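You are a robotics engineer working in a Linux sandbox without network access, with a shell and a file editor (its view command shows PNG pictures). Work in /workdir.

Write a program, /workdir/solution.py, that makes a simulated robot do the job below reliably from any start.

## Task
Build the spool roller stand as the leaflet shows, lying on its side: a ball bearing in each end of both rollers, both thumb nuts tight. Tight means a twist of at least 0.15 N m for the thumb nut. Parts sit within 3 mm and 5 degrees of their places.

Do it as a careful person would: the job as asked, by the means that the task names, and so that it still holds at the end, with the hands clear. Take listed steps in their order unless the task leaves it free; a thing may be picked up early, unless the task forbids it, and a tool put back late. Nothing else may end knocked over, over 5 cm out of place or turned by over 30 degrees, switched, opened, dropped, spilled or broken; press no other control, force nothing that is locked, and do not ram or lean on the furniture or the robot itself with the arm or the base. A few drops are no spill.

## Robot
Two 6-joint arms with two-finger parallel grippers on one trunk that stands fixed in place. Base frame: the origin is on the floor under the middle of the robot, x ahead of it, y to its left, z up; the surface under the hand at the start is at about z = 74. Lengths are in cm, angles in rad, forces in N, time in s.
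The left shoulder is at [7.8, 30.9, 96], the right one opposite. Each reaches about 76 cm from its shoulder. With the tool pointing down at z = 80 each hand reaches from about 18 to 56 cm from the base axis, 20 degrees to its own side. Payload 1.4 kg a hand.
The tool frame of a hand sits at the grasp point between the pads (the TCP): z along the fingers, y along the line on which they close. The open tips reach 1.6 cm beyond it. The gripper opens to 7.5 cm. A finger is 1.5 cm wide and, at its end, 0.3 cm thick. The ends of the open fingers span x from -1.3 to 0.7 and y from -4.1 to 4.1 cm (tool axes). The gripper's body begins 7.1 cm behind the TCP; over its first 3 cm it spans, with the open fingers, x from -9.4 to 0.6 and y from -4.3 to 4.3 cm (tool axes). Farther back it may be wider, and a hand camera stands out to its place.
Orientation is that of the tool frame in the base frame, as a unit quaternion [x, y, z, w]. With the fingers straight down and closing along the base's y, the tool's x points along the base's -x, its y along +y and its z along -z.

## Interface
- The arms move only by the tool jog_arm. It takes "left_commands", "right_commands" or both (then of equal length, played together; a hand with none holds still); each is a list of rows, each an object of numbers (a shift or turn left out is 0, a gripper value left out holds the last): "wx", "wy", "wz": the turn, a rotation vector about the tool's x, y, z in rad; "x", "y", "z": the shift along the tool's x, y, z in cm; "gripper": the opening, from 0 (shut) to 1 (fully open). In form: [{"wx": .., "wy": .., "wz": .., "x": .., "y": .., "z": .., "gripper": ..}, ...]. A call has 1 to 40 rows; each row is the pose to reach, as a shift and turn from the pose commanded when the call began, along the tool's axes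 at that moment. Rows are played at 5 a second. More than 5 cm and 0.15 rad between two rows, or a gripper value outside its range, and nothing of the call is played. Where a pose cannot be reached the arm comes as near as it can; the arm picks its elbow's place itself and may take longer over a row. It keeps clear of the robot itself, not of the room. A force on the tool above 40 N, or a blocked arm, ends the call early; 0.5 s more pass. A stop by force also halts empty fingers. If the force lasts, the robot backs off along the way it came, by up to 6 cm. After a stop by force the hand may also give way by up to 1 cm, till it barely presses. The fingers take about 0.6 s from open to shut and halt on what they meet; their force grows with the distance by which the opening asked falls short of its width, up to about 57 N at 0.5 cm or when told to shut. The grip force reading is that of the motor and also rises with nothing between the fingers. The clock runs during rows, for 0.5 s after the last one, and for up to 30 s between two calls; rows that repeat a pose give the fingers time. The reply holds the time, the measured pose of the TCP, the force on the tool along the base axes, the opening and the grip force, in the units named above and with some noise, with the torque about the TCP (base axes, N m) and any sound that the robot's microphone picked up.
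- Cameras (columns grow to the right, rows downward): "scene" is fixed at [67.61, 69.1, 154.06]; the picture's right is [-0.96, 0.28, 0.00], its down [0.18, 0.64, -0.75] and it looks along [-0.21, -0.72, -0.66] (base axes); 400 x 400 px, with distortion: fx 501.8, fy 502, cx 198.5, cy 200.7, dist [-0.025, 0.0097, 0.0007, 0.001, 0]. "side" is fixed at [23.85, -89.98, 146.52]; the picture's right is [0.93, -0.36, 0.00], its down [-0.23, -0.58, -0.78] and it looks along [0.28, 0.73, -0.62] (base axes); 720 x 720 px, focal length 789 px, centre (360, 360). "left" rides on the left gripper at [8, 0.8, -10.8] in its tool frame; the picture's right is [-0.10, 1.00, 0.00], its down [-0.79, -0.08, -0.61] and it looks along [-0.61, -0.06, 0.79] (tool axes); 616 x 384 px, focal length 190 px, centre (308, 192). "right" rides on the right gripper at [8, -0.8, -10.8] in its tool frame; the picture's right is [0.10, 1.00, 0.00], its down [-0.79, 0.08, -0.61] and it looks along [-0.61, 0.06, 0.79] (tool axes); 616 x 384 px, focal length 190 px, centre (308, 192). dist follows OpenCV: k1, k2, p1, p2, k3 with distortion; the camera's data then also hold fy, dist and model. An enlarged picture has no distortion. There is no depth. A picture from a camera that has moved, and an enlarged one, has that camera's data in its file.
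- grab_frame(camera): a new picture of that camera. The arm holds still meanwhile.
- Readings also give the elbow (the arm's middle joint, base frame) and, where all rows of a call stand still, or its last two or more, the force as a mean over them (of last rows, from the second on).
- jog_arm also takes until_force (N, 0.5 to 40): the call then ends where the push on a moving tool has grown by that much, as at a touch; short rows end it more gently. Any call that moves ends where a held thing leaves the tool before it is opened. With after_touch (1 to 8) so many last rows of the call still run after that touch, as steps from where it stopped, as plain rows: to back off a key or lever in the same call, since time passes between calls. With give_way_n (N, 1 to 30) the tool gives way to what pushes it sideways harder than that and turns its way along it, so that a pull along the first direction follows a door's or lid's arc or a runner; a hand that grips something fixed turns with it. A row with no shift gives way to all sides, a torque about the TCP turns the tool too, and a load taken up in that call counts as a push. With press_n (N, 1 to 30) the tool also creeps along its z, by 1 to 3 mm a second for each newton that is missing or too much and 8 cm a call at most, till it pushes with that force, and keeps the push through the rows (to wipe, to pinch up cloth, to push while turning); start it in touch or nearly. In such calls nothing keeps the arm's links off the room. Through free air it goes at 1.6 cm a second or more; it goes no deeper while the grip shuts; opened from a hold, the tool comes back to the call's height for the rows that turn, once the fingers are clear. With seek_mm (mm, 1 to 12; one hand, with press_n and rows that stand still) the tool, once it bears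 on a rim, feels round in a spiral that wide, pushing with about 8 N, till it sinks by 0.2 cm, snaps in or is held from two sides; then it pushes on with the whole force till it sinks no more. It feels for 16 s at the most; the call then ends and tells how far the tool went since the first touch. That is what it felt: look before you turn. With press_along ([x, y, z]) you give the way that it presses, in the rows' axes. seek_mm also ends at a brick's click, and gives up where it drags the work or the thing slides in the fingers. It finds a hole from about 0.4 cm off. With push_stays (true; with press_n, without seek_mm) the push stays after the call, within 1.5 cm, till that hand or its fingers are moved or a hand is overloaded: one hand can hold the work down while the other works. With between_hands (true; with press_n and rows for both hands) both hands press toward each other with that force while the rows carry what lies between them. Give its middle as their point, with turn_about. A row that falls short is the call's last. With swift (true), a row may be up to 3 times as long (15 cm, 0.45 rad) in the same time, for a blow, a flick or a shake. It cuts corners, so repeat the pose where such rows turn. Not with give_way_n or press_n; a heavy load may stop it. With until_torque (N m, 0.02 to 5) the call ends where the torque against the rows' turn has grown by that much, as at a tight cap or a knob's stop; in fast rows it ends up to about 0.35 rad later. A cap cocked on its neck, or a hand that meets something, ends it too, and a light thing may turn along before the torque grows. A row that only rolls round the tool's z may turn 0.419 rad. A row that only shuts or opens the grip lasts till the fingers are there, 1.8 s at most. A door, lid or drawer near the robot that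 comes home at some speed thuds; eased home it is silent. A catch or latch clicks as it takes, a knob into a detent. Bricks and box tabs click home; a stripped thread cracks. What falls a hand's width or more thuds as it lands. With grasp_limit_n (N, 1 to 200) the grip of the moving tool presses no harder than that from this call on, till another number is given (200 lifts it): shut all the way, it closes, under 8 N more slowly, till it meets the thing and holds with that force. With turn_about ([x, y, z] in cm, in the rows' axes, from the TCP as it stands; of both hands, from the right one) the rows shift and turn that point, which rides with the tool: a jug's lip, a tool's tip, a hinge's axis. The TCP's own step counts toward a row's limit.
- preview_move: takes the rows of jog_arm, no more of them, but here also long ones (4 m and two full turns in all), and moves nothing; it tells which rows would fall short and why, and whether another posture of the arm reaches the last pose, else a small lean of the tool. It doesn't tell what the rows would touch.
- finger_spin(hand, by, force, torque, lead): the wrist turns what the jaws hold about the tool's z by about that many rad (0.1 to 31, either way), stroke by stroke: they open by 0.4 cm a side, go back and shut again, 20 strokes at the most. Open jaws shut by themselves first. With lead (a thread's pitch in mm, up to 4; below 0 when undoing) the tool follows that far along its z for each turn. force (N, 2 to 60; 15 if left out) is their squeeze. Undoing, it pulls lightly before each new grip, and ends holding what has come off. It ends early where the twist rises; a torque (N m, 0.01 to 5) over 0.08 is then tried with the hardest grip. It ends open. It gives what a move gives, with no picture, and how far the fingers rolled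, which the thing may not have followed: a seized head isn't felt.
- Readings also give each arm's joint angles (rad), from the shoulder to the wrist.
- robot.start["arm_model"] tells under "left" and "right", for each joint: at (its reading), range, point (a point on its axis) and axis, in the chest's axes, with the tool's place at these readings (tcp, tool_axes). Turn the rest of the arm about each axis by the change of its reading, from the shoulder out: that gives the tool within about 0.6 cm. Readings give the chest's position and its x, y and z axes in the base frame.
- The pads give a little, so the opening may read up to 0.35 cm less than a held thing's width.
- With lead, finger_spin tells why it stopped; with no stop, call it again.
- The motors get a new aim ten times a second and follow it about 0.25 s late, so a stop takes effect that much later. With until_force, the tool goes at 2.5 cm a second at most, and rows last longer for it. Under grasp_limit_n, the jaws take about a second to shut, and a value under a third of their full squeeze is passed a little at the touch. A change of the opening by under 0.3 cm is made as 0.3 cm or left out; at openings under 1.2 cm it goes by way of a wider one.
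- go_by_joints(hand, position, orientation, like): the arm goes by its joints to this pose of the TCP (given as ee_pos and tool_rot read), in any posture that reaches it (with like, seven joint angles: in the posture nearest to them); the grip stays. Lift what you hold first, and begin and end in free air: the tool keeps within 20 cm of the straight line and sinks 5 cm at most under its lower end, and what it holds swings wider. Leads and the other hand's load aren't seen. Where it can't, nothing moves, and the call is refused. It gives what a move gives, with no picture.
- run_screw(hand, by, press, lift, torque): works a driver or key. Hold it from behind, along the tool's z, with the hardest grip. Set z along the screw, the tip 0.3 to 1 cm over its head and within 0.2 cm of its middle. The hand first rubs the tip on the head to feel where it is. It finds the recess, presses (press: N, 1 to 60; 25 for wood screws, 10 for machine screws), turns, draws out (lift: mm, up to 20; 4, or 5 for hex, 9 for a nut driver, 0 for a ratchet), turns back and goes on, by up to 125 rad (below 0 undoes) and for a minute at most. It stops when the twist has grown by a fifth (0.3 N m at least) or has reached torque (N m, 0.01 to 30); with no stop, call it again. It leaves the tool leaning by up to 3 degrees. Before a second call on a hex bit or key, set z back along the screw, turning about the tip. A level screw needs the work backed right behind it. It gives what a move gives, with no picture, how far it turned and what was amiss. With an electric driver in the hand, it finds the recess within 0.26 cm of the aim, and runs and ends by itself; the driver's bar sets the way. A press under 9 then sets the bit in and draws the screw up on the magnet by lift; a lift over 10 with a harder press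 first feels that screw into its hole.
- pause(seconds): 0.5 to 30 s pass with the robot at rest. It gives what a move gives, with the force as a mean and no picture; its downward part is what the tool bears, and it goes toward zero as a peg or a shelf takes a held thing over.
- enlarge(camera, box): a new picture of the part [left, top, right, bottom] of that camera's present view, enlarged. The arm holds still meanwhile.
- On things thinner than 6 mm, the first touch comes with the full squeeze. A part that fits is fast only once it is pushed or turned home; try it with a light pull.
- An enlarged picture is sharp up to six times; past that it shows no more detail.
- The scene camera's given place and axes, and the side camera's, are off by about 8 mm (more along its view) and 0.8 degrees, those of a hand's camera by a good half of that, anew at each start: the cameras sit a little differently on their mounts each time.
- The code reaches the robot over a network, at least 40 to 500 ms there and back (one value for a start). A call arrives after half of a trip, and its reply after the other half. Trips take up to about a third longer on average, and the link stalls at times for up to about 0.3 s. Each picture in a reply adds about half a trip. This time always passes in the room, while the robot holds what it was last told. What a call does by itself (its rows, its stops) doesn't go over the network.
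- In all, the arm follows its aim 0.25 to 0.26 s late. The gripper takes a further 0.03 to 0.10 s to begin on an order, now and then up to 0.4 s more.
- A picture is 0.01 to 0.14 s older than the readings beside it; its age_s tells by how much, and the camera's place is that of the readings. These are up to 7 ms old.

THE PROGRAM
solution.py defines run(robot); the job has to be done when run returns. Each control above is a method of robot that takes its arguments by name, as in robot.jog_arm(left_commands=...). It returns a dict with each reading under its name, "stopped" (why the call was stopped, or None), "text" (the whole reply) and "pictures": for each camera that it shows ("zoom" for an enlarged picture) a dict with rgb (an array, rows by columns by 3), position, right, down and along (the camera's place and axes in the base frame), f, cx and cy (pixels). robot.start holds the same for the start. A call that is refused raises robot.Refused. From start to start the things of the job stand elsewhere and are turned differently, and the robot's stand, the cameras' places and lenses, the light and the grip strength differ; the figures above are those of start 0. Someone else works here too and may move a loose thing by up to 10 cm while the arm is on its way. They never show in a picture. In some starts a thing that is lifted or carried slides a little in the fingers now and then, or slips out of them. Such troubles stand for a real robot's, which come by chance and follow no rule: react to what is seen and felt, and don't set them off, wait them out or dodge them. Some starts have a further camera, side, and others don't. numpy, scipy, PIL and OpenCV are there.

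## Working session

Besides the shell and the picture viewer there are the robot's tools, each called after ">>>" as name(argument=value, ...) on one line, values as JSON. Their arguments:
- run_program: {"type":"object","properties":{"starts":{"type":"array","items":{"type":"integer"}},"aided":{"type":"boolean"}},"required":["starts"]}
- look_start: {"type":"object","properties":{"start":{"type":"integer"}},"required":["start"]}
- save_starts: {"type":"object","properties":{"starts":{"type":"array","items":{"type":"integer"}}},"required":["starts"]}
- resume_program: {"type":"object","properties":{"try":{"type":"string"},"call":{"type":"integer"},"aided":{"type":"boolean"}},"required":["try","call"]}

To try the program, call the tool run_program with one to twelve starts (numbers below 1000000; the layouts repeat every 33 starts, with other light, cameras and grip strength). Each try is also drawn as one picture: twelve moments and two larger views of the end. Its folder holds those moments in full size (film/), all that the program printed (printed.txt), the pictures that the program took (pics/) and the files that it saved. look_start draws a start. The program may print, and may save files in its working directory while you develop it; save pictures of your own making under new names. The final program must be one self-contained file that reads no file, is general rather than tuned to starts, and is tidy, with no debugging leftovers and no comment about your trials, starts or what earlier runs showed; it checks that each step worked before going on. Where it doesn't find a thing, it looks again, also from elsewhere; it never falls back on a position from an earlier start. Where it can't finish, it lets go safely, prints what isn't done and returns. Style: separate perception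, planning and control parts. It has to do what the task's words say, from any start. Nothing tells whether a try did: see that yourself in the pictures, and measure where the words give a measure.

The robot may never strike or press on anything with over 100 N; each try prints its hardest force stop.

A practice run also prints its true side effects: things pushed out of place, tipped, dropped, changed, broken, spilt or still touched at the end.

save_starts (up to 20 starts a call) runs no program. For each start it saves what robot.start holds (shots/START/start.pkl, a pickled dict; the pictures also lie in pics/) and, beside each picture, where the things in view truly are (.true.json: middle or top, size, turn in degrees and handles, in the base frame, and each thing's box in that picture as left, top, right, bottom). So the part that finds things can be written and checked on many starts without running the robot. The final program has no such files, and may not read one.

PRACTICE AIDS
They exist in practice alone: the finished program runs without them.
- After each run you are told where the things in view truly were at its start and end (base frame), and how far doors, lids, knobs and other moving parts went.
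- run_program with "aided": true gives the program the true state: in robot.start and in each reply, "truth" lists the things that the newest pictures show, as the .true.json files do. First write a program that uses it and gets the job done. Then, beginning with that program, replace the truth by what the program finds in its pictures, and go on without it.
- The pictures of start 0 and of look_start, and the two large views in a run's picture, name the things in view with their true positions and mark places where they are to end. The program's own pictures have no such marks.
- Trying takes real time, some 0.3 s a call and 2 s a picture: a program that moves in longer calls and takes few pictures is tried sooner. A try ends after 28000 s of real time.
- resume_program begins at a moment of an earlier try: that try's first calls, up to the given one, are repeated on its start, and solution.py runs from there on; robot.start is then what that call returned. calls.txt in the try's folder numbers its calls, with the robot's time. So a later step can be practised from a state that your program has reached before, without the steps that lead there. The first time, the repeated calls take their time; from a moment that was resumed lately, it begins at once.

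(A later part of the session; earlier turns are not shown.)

View /workdir/view/m_scene_0.png

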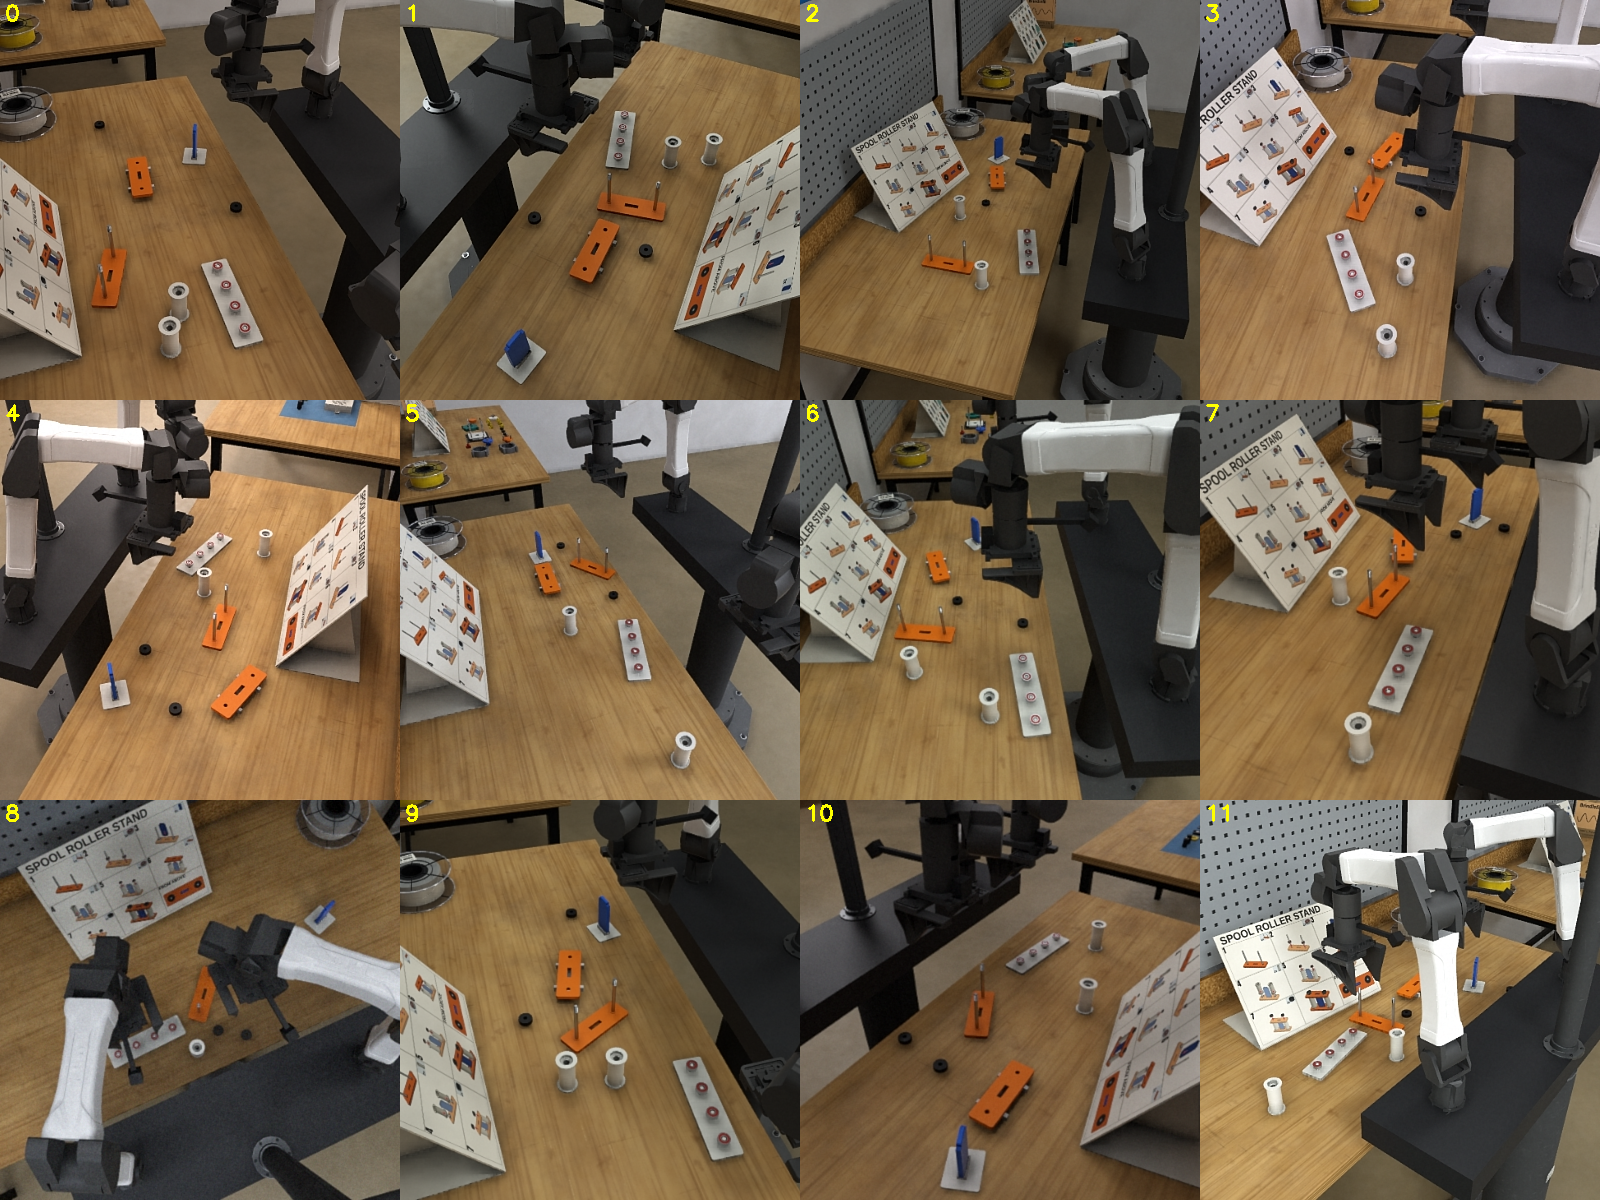

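View /workdir/view/m_scene_12.png

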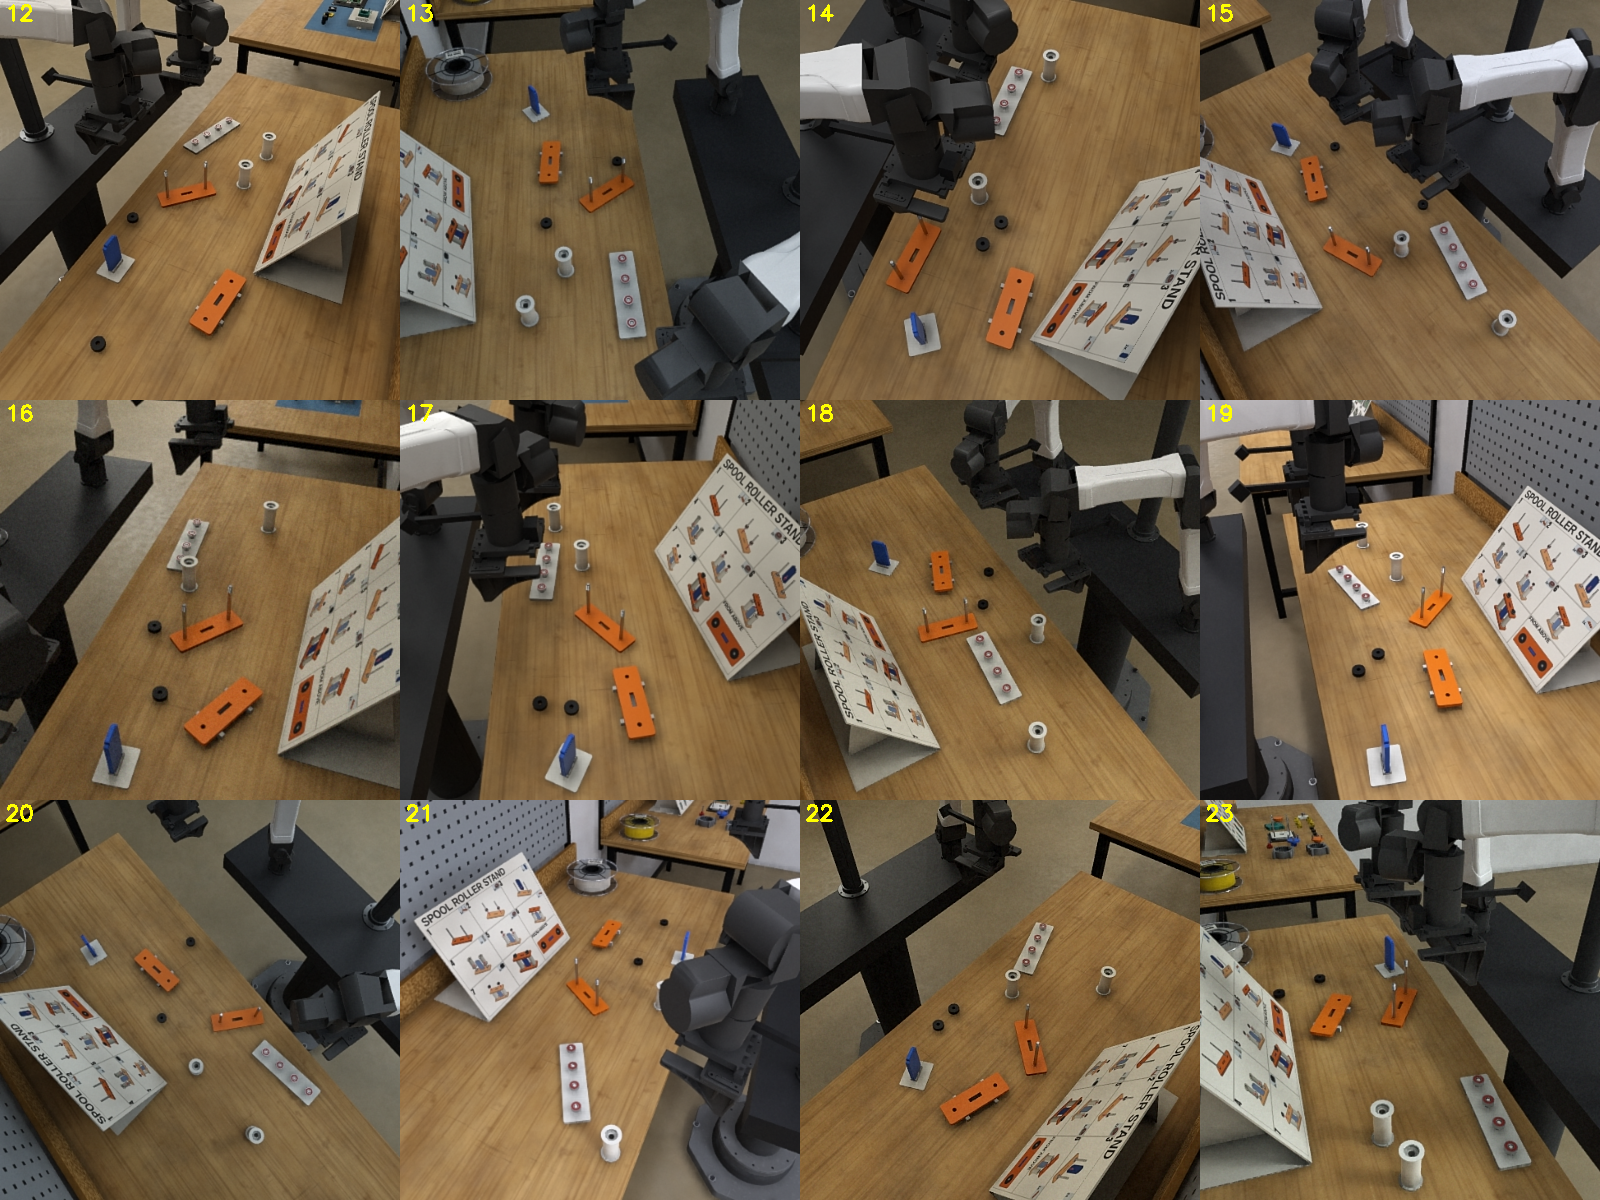

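View /workdir/view/m_right_0.png

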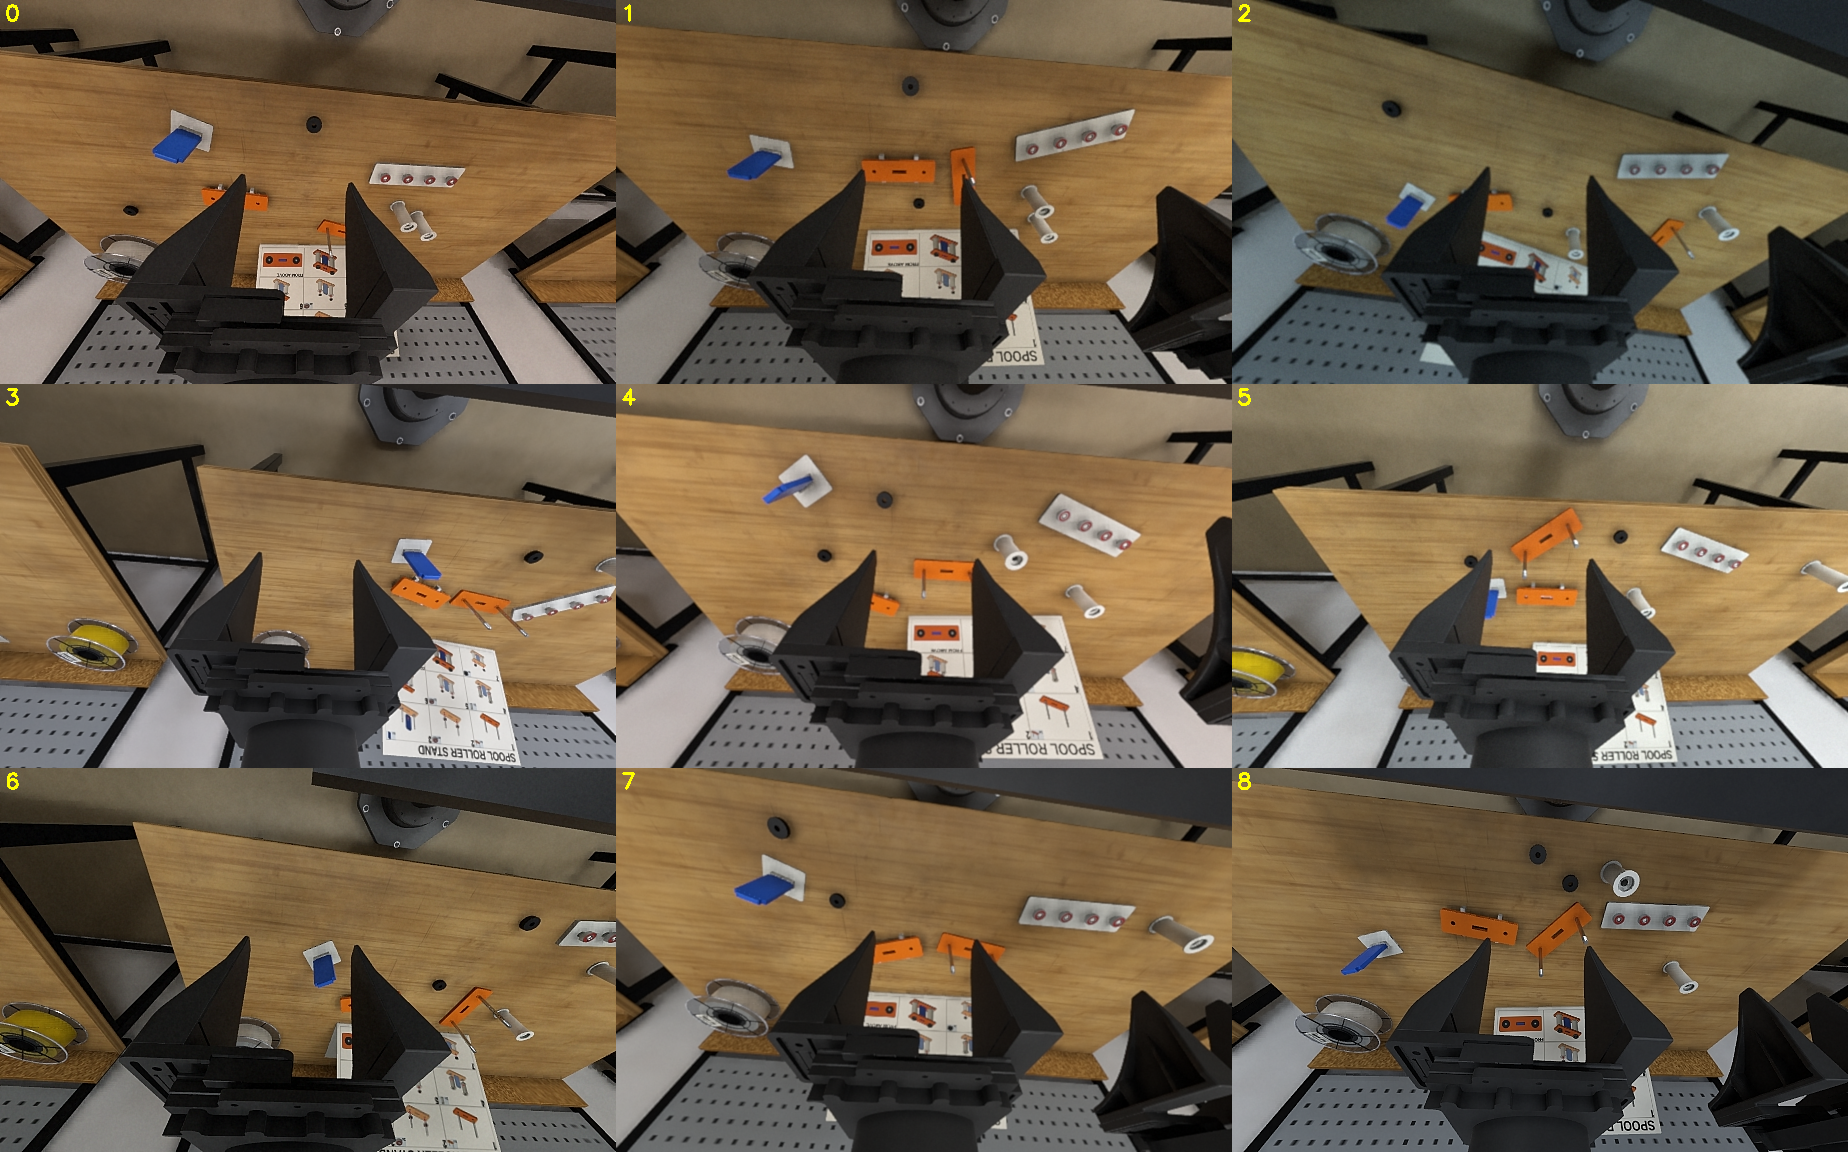

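```bash
cd /workdir; cat > solution.py <<'EOF'
import numpy as np, cv2
def run(robot):
    for name,cam,box in [('leaf','side',[390,100,680,420]),('leaf1','side',[440,130,560,250]),('leaf2','side',[540,170,660,290]),('leaf3','side',[410,190,530,310]),('leaf4','side',[480,260,620,400]),
                         ('peg','side',[190,250,310,370]),('roll','side',[260,220,360,320]),('axle','side',[340,250,460,370]),('side','side',[350,415,470,535]),('brace','side',[240,475,360,595]),('nut','side',[530,600,620,690])]:
        r=robot.enlarge(camera=cam,box=box)
        p=r['pictures']['zoom']
        print(name,p['rgb'].shape,{k:v for k,v in p.items() if k!='rgb'})
        cv2.imwrite(f'z_{name}.png',p['rgb'][...,::-1])
    print(r['text'])
    print(dir(robot))
EOF
```

```text
(no output)
```

>>> run_program(starts=[0])

```text
start 0: the program ran to its end; ended at 4 s after 11 calls; force stops 0; side effects: none; picture: runs/003_start0/film.png
truly, at the start (base frame, cm): axle plate middle [65.6, 0.0, 79.0], turned -108.0 degrees; ball bearing middle [43.6, 20.1, 75.9], turned -89.0 degrees; flanged roller middle [54.1, 12.5, 77.7], turned -86.0 degrees; ball bearing middle [43.8, 9.7, 75.9], turned -89.0 degrees; ball bearing middle [43.7, 14.9, 75.9], turned -89.0 degrees; flanged roller middle [57.4, 19.4, 77.7], turned 95.0 degrees; ball bearing middle [43.9, 4.5, 75.9], turned -89.0 degrees; cross brace middle [37.6, -35.3, 79.0], turned -110.0 degrees; side plate middle [53.7, -29.2, 75.6], turned -95.0 degrees; thumb nut middle [33.9, -12.6, 74.7], turned 112.0 degrees; thumb nut middle [60.2, -56.3, 74.7], turned -28.0 degrees; brace holder middle [37.6, -35.3, 74.6], turned -110.0 degrees; plate rest middle [53.7, -29.2, 74.6], turned -95.0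 degrees; peg board middle [43.7, 12.3, 75.1], turned -89.0 degrees
truly, at the end (base frame, cm): axle plate middle [65.6, 0.0, 79.0], turned -108.0 degrees; ball bearing middle [43.6, 20.1, 75.9], turned -89.0 degrees; flanged roller middle [54.1, 12.5, 77.7], turned -86.0 degrees; ball bearing middle [43.8, 9.7, 75.9], turned -89.0 degrees; ball bearing middle [43.7, 14.9, 75.9], turned -89.0 degrees; flanged roller middle [57.4, 19.4, 77.7], turned 95.0 degrees; ball bearing middle [43.9, 4.5, 75.9], turned -89.0 degrees; cross brace middle [37.6, -35.3, 79.0], turned -110.0 degrees; side plate middle [53.7, -29.2, 75.6], turned -95.0 degrees; thumb nut middle [33.9, -12.6, 74.7], turned 112.0 degrees; thumb nut middle [60.2, -56.3, 74.7], turned -28.0 degrees; brace holder middle [37.6, -35.3, 74.6], turned -110.0 degrees; plate rest middle [53.7, -29.2, 74.6], turned -95.0 degrees; peg board middle [43.7, 12.3, 75.1], turned -89.0 degrees
, -89.98, 146.52]), 'right': array([ 0.9316, -0.3635,  0.    ]), 'down': array([-0.2267, -0.5811, -0.7816]), 'along': array([ 0.2841,  0.7282, -0.6237]), 'f': 4733.7, 'cx': -300.0, 'cy': 1020.0, 'age_s': 0.068}
leaf4 (720, 720, 3) {'position': array([ 23.85, -89.98, 146.52]), 'right': array([ 0.9316, -0.3635,  0.    ]), 'down': array([-0.2267, -0.5811, -0.7816]), 'along': array([ 0.2841,  0.7282, -0.6237]), 'f': 4057.4, 'cx': -617.1, 'cy': 514.3, 'age_s': 0.096}
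peg (720, 720, 3) {'position': array([ 23.85, -89.98, 146.52]), 'right': array([ 0.9316, -0.3635,  0.    ]), 'down': array([-0.2267, -0.5811, -0.7816]), 'along': array([ 0.2841,  0.7282, -0.6237]), 'f': 4733.7, 'cx': 1020.0, 'cy': 660.0, 'age_s': 0.087}
roll (720, 720, 3) {'position': array([ 23.85, -89.98, 146.52]), 'right': array([ 0.9316, -0.3635,  0.    ]), 'down': array([-0.2267, -0.5811, -0.7816]), 'along': array([ 0.2841,  0.7282, -0.6237]), 'f': 5680.4, 'cx': 720.0, 'cy': 1008.0, 'age_s': 0.097}
axle (720, 720, 3) {'position': array([ 23.85, -89.98, 146.52]), 'right': array([ 0.9316, -0.3635,  0.    ]), 'down': array([-0.2267, -0.5811, -0.7816]), 'along': array([ 0.2841,  0.7282, -0.6237]), 'f': 4733.7, 'cx': 120.0, 'cy': 660.0, 'age_s': 0.088}
side (720, 720, 3) {'position': array([ 23.85, -89.98, 146.52]), 'right': array([ 0.9316, -0.3635,  0.    ]), 'down': array([-0.2267, -0.5811, -0.7816]), 'along': array([ 0.2841,  0.7282, -0.6237]), 'f': 4733.7, 'cx': 60.0, 'cy': -330.0, 'age_s': 0.116}
brace (720, 720, 3) {'position': array([ 23.85, -89.98, 146.52]), 'right': array([ 0.9316, -0.3635,  0.    ]), 'down': array([-0.2267, -0.5811, -0.7816]), 'along': array([ 0.2841,  0.7282, -0.6237]), 'f': 4733.7, 'cx': 720.0, 'cy': -690.0, 'age_s': 0.107}
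nut (720, 720, 3) {'position': array([ 23.85, -89.98, 146.52]), 'right': array([ 0.9316, -0.3635,  0.    ]), 'down': array([-0.2267, -0.5811, -0.7816]), 'along': array([ 0.2841,  0.7282, -0.6237]), 'f': 6311.5, 'cx': -1360.0, 'cy': -1920.0, 'age_s': 0.067}
8.00 times; it has an f, cx and cy of its own
['Refused', '__class__', '__delattr__', '__dict__', '__dir__', '__doc__', '__eq__', '__firstlineno__', '__format__', '__ge__', '__getattr__', '__getattribute__', '__getstate__', '__gt__', '__hash__', '__init__', '__init_subclass__', '__le__', '__lt__', '__module__', '__ne__', '__new__', '__reduce__', '__reduce_ex__', '__repr__', '__setattr__', '__sizeof__', '__static_attributes__', '__str__', '__subclasshook__', '__weakref__', '_answer', '_n', 'start']
```

```bash
cd /workdir; ls -R runs/003_start0 | head -60; ls; cat runs/003_start0/calls.txt
```

```text
runs/003_start0:
calls.txt
film
film.png
pics
printed.txt
solution.py
z_axle.png
z_brace.png
z_leaf.png
z_leaf1.png
z_leaf2.png
z_leaf3.png
z_leaf4.png
z_nut.png
z_peg.png
z_roll.png
z_side.png

runs/003_start0/film:
00_0s.png
01_0s.png
02_0s.png
03_0s.png
04_0s.png
05_0s.png
06_4s.png
07_4s.png
08_4s.png
09_4s.png
10_4s.png
11_4s.png

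runs/003_start0/pics:
000_left.json
000_left.png
000_right.json
000_right.png
000_scene.json
000_scene.png
000_side.json
000_side.png
001_zoom.json
001_zoom.png
002_zoom.json
002_zoom.png
003_zoom.json
003_zoom.png
004_zoom.json
004_zoom.png
005_zoom.json
005_zoom.png
006_zoom.json
006_zoom.png
007_zoom.json
007_zoom.png
008_zoom.json
008_zoom.png
009_zoom.json
009_zoom.png
dev
pics
runs
shots
solution.py
start0
view
1 0.2 s enlarge
2 0.6 s enlarge
3 1.0 s enlarge
4 1.4 s enlarge
5 1.8 s enlarge
6 2.2 s enlarge
7 2.6 s enlarge
8 3.0 s enlarge
9 3.3 s enlarge
10 3.7 s enlarge
11 4.1 s enlarge
```

```bash
cd /workdir; cat > dev/mont.py <<'EOF'
#!/usr/bin/env python3
"""mont.py out cols [-s scale] files..."""
import sys, cv2, numpy as np, os
a=sys.argv[1:]
out=a[0]; cols=int(a[1]); a=a[2:]
sc=1.0
if a[0]=='-s': sc=float(a[1]); a=a[2:]
ims=[]
for f in a:
    im=cv2.imread(f)
    if sc!=1: im=cv2.resize(im,None,fx=sc,fy=sc,interpolation=cv2.INTER_AREA if sc<1 else cv2.INTER_CUBIC)
    cv2.putText(im,os.path.basename(f)[:-4][:40],(3,14),0,0.5,(0,255,255),1)
    ims.append(im)
h=max(i.shape[0] for i in ims); w=max(i.shape[1] for i in ims)
rows=(len(ims)+cols-1)//cols
M=np.zeros((rows*h,cols*w,3),np.uint8)
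for k,im in enumerate(ims):
    r,c=divmod(k,cols); M[r*h:r*h+im.shape[0],c*w:c*w+im.shape[1]]=im
cv2.imwrite(out,M)
EOF
chmod +x dev/mont.py; R=runs/003_start0; dev/mont.py view/a.png 2 $R/z_leaf1.png $R/z_leaf2.png $R/z_leaf3.png $R/z_leaf4.png; dev/mont.py view/b.png 3 -s 0.8 $R/z_peg.png $R/z_roll.png $R/z_axle.png $R/z_side.png $R/z_brace.png $R/z_nut.png
```

```text
(no output)
```

View /workdir/view/a.png

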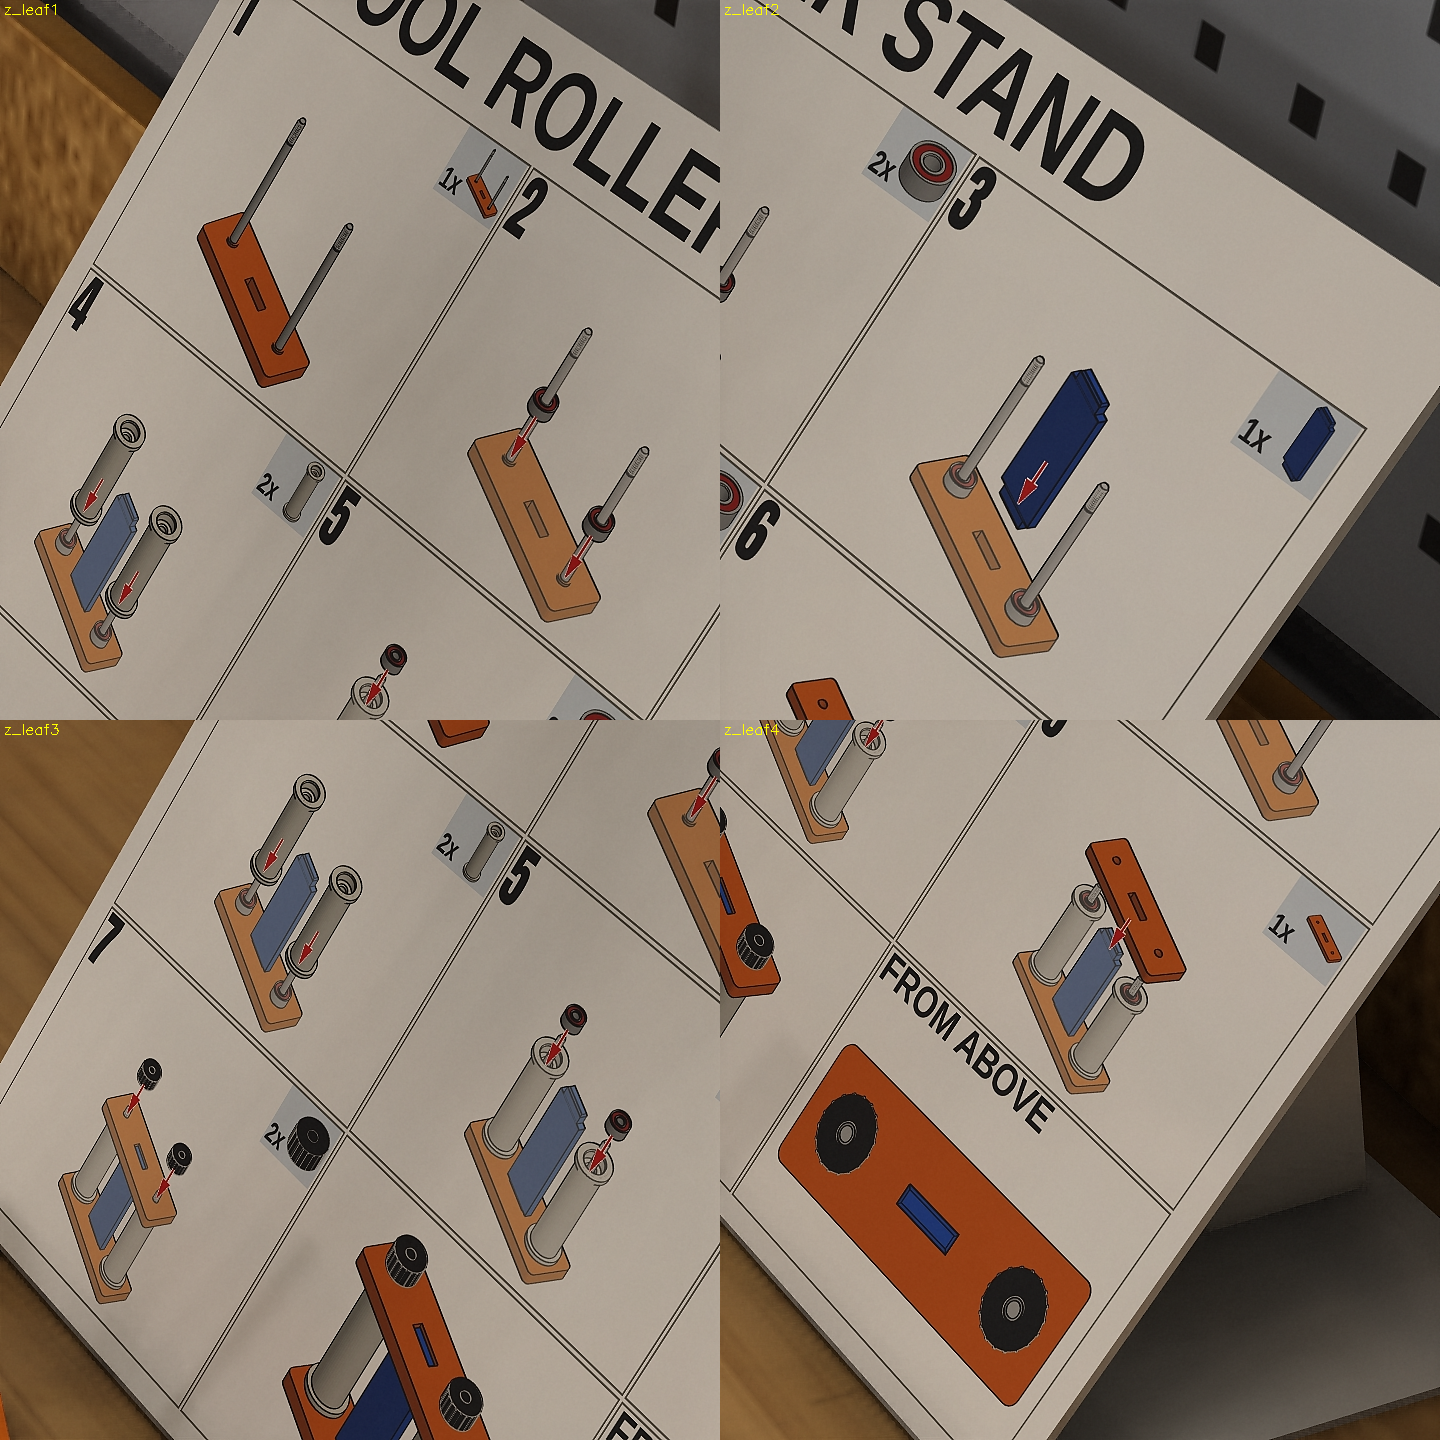

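View /workdir/view/b.png

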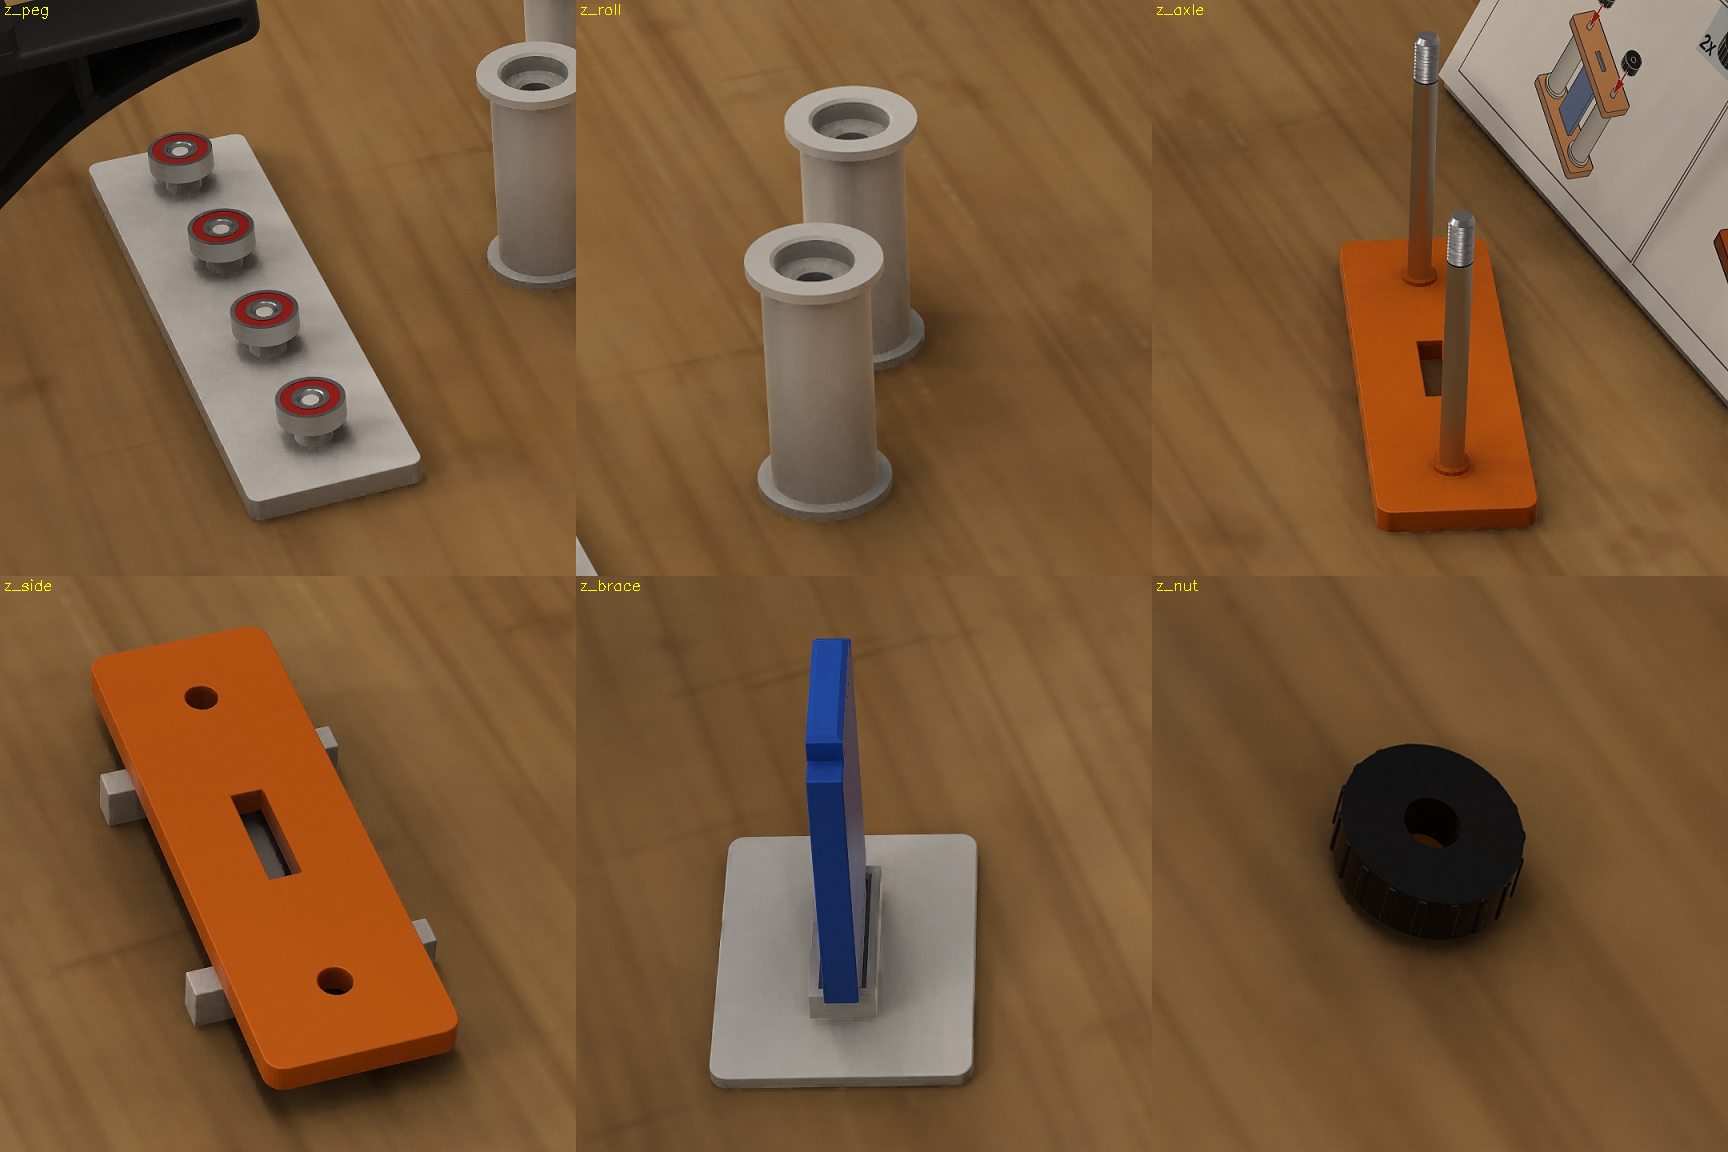

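View /workdir/runs/003_start0/film.png

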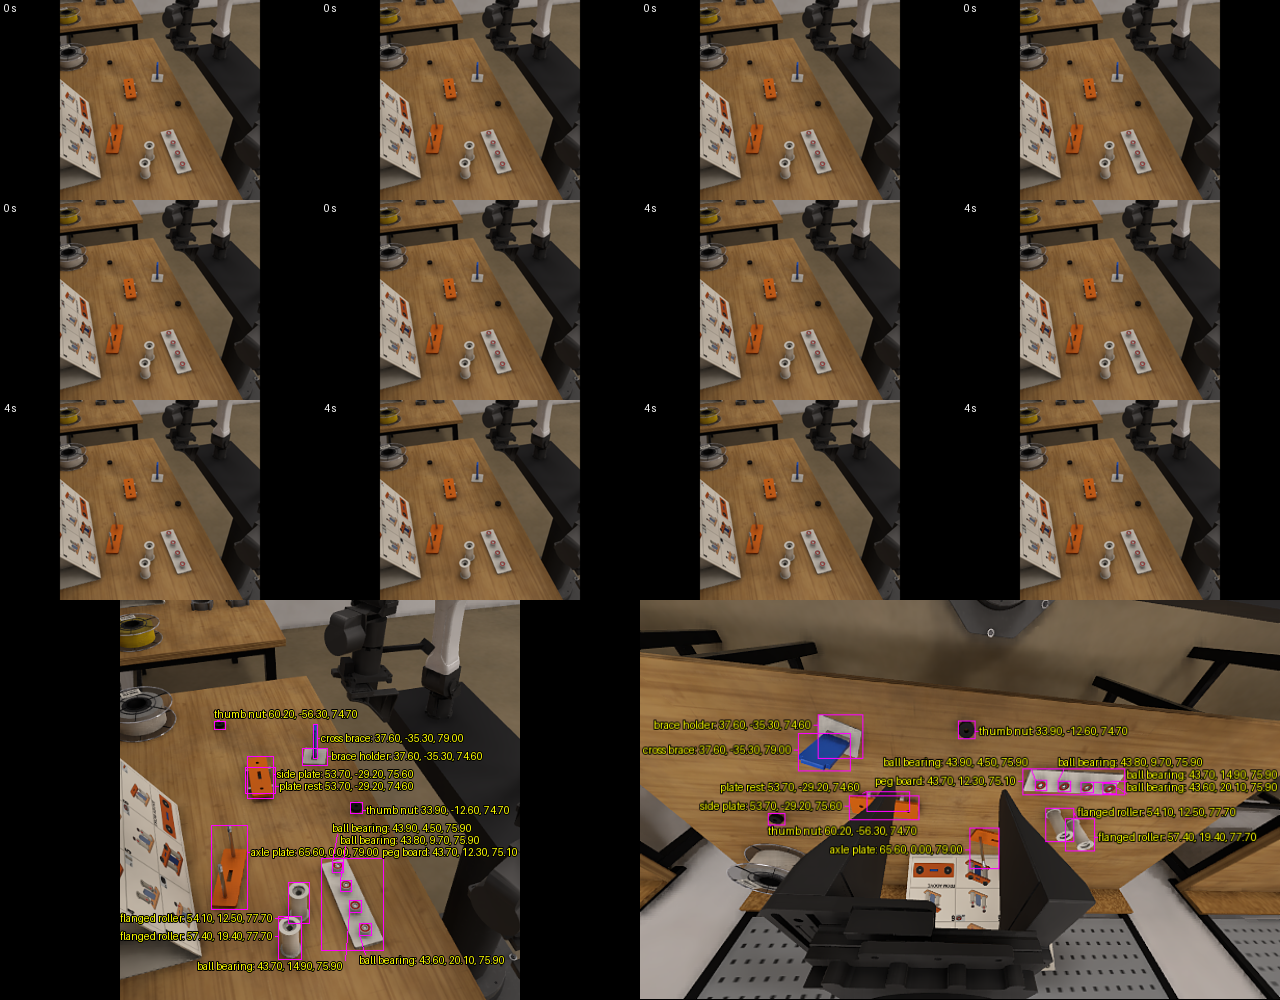

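```bash
cd /workdir
cat > solution.py <<'EOF'
import numpy as np, cv2, time, pickle, os, sys
from scipy.spatial.transform import Rotation as Rot
def run(robot):
    print(os.getcwd(), sys.version, os.path.exists('/workdir/dev/mont.py'), os.cpu_count())
    log=[]
    def show(tag,r,t0):
        print(tag,'wall %.2f'%(time.time()-t0),'t',r['t'],r['right_ee_pos'],r['right_tool_rot'],r['right_force'],r['right_width'],r['stopped'],list(r.get('pictures',{})))
        log.append((tag,{k:v for k,v in r.items() if k!='pictures'}))
    def jog(tag,rows,**kw):
        t0=time.time(); r=robot.jog_arm(right_commands=rows,**kw); show(tag,r,t0); return r
    show('start',robot.start,time.time())
    r=jog('still',[{}]); print(r['text']); print({k:v for k,v in r.items() if k not in('text','pictures')})
    jog('x-10',[{'x':-2.0*i} for i in range(1,6)])
    t0=time.time(); r=robot.pause(seconds=1); show('pause',r,t0); print(r['text'])
    for i in range(6): jog('y+.1',[{'y':0.1}])
    for i in range(10): jog('y-.1',[{'y':-0.1}])
    for i in range(6): jog('z+.1',[{'z':0.1}])
    for i in range(8): jog('z-.1',[{'z':-0.1}])
    for i in range(8): jog('x+.1',[{'x':0.1}])
    t0=time.time(); r=robot.grab_frame(camera='right'); show('grab',r,t0) if 'right_ee_pos' in r else print(r['text'],list(r), time.time()-t0)
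    t0=time.time(); r=robot.enlarge(camera='right',box=[256,130,359,194]); print(r['text'],list(r), time.time()-t0, r['pictures']['zoom']['rgb'].shape)
    t0=time.time(); r=robot.enlarge(camera='right',box=[256,130,356,230]); print(r['text'],list(r), time.time()-t0, r['pictures']['zoom']['rgb'].shape)
    t0=time.time(); r=robot.enlarge(camera='right',box=[256,30,356,230]); print(r['text'],list(r), time.time()-t0, r['pictures']['zoom']['rgb'].shape)
    t0=time.time(); r=robot.enlarge(camera='right',box=[0,0,616,384]); print(r['text'],list(r), time.time()-t0, r['pictures']['zoom']['rgb'].shape)
    t0=time.time(); r=robot.preview_move(right_commands=[{'x':-30}]); print(r['text'],list(r), time.time()-t0)
    pickle.dump(log,open('log.pkl','wb'))
EOF
```

```text
(no output)
```

>>> run_program(starts=[4])

```text
start 4: the program ran to its end; ended at 44 s after 47 calls; force stops 0; side effects: none; picture: runs/004_start4/film.png
truly, at the start (base frame, cm): axle plate middle [46.9, -9.0, 79.0], turned -89.0 degrees; ball bearing middle [37.0, 25.1, 75.9], turned -108.0 degrees; flanged roller middle [39.3, 1.9, 77.7], turned -72.0 degrees; ball bearing middle [33.9, 15.2, 75.9], turned -108.0 degrees; ball bearing middle [35.4, 20.2, 75.9], turned -108.0 degrees; flanged roller middle [50.8, 23.5, 77.7], turned -59.0 degrees; ball bearing middle [32.3, 10.3, 75.9], turned -108.0 degrees; cross brace middle [30.5, -36.2, 79.0], turned -57.0 degrees; side plate middle [56.9, -27.5, 75.6], turned -110.0 degrees; thumb nut middle [44.9, -36.0, 74.7], turned 9.0 degrees; thumb nut middle [32.3, -22.4, 74.7], turned 27.0 degrees; peg board middle [34.6, 17.7, 75.1], turned -108.0 degrees; brace holder middle [30.5, -36.2, 74.6], turned -57.0 degrees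; plate rest middle [56.9, -27.5, 74.6], turned -110.0 degrees
truly, at the end (base frame, cm): axle plate middle [46.9, -9.0, 79.0], turned -89.0 degrees; ball bearing middle [37.0, 25.1, 75.9], turned -108.0 degrees; flanged roller middle [39.3, 1.9, 77.7], turned -72.0 degrees; ball bearing middle [33.9, 15.2, 75.9], turned -108.0 degrees; ball bearing middle [35.4, 20.2, 75.9], turned -108.0 degrees; flanged roller middle [50.8, 23.5, 77.7], turned -59.0 degrees; ball bearing middle [32.3, 10.3, 75.9], turned -108.0 degrees; cross brace middle [30.5, -36.2, 79.0], turned -57.0 degrees; side plate middle [56.9, -27.5, 75.6], turned -110.0 degrees; thumb nut middle [44.9, -36.0, 74.7], turned 9.0 degrees; thumb nut middle [32.3, -22.4, 74.7], turned 27.0 degrees; peg board middle [34.6, 17.7, 75.1], turned -108.0 degrees; plate rest middle [56.9, -27.5, 74.6], turned -110.0 degrees; brace holder middle [30.5, -36.2, 74.6], turned -57.0 degrees; leaflet middle [70.8, 4.4, 87.3], turned -85.0 degrees
 [1.9, 1.2, 2.0] 7.5 None []
z-.1 wall 0.69 t 27.8 [39.5, -14.97, 99.11] [-0.001, 1.0, -0.003, 0.007] [0.2, 0.4, -0.7] 7.5 None []
z-.1 wall 1.12 t 28.8 [39.66, -14.92, 99.3] [-0.001, 1.0, -0.001, 0.011] [-1.3, -0.3, -0.8] 7.5 None []
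z-.1 wall 0.59 t 29.7 [39.72, -14.85, 99.4] [-0.001, 1.0, 0.0, 0.012] [-1.8, -1.2, -2.0] 7.5 None []
z-.1 wall 0.48 t 30.7 [39.9, -14.78, 99.64] [-0.001, 1.0, 0.002, 0.017] [-3.0, -0.6, -1.7] 7.5 None []
z-.1 wall 0.49 t 31.7 [40.0, -14.74, 99.73] [-0.001, 1.0, 0.003, 0.019] [-3.5, -1.0, -2.2] 7.5 None []
z-.1 wall 0.49 t 32.6 [40.05, -14.73, 99.83] [-0.001, 1.0, 0.004, 0.021] [-4.2, -1.6, -3.8] 7.5 None []
z-.1 wall 0.50 t 33.6 [40.03, -14.71, 99.86] [-0.002, 1.0, 0.004, 0.021] [1.3, 0.9, 1.1] 7.5 None []
x+.1 wall 1.15 t 34.6 [40.02, -14.71, 99.85] [-0.002, 1.0, 0.004, 0.021] [1.4, 0.7, 0.0] 7.5 None []
x+.1 wall 0.55 t 35.5 [39.85, -14.74, 99.71] [-0.002, 1.0, 0.002, 0.017] [5.1, 0.9, 0.7] 7.5 None []
x+.1 wall 0.55 t 36.5 [39.77, -14.75, 99.76] [-0.002, 1.0, 0.002, 0.017] [4.0, 2.2, 2.3] 7.5 None []
x+.1 wall 0.55 t 37.5 [39.49, -14.86, 99.71] [-0.002, 1.0, 0.001, 0.015] [4.2, 2.1, 1.4] 7.5 None []
x+.1 wall 0.66 t 38.4 [39.45, -14.8, 99.76] [-0.003, 1.0, 0.001, 0.016] [2.8, 1.8, 0.2] 7.5 None []
x+.1 wall 0.60 t 39.4 [39.19, -14.91, 99.81] [-0.003, 1.0, 0.0, 0.013] [3.8, 2.1, 0.6] 7.5 None []
x+.1 wall 1.21 t 40.4 [39.14, -14.91, 99.81] [-0.003, 1.0, 0.0, 0.013] [4.2, 0.6, 0.6] 7.5 None []
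x+.1 wall 0.71 t 41.3 [39.02, -14.93, 99.8] [-0.003, 1.0, 0.0, 0.012] [3.7, 1.8, 2.0] 7.5 None []
taken ['stopped', 'text', 'taken', 'pictures'] 0.9648013114929199
5.98 times; it has an f, cx and cy of its own ['stopped', 'text', '5.98 times; it has an f, cx and cy of its own', 'pictures'] 0.7838261127471924 (384, 616, 3)
3.84 times; it has an f, cx and cy of its own ['stopped', 'text', '3.84 times; it has an f, cx and cy of its own', 'pictures'] 0.7728850841522217 (384, 616, 3)
1.92 times; it has an f, cx and cy of its own ['stopped', 'text', '1.92 times; it has an f, cx and cy of its own', 'pictures'] 0.7237823009490967 (384, 616, 3)
1.00 times; it has an f, cx and cy of its own ['stopped', 'text', '1.00 times; it has an f, cx and cy of its own', 'pictures'] 0.680652379989624 (384, 616, 3)
right hand would fall short: row 1 (row 1: joint 4 at its end (1 is at the shoulder); short by 29.1 cm and 0.0 rad; no clear posture reaches the last pose from here) ['stopped', 'text', 'right hand would fall short', 'pictures'] 0.2977283000946045
```

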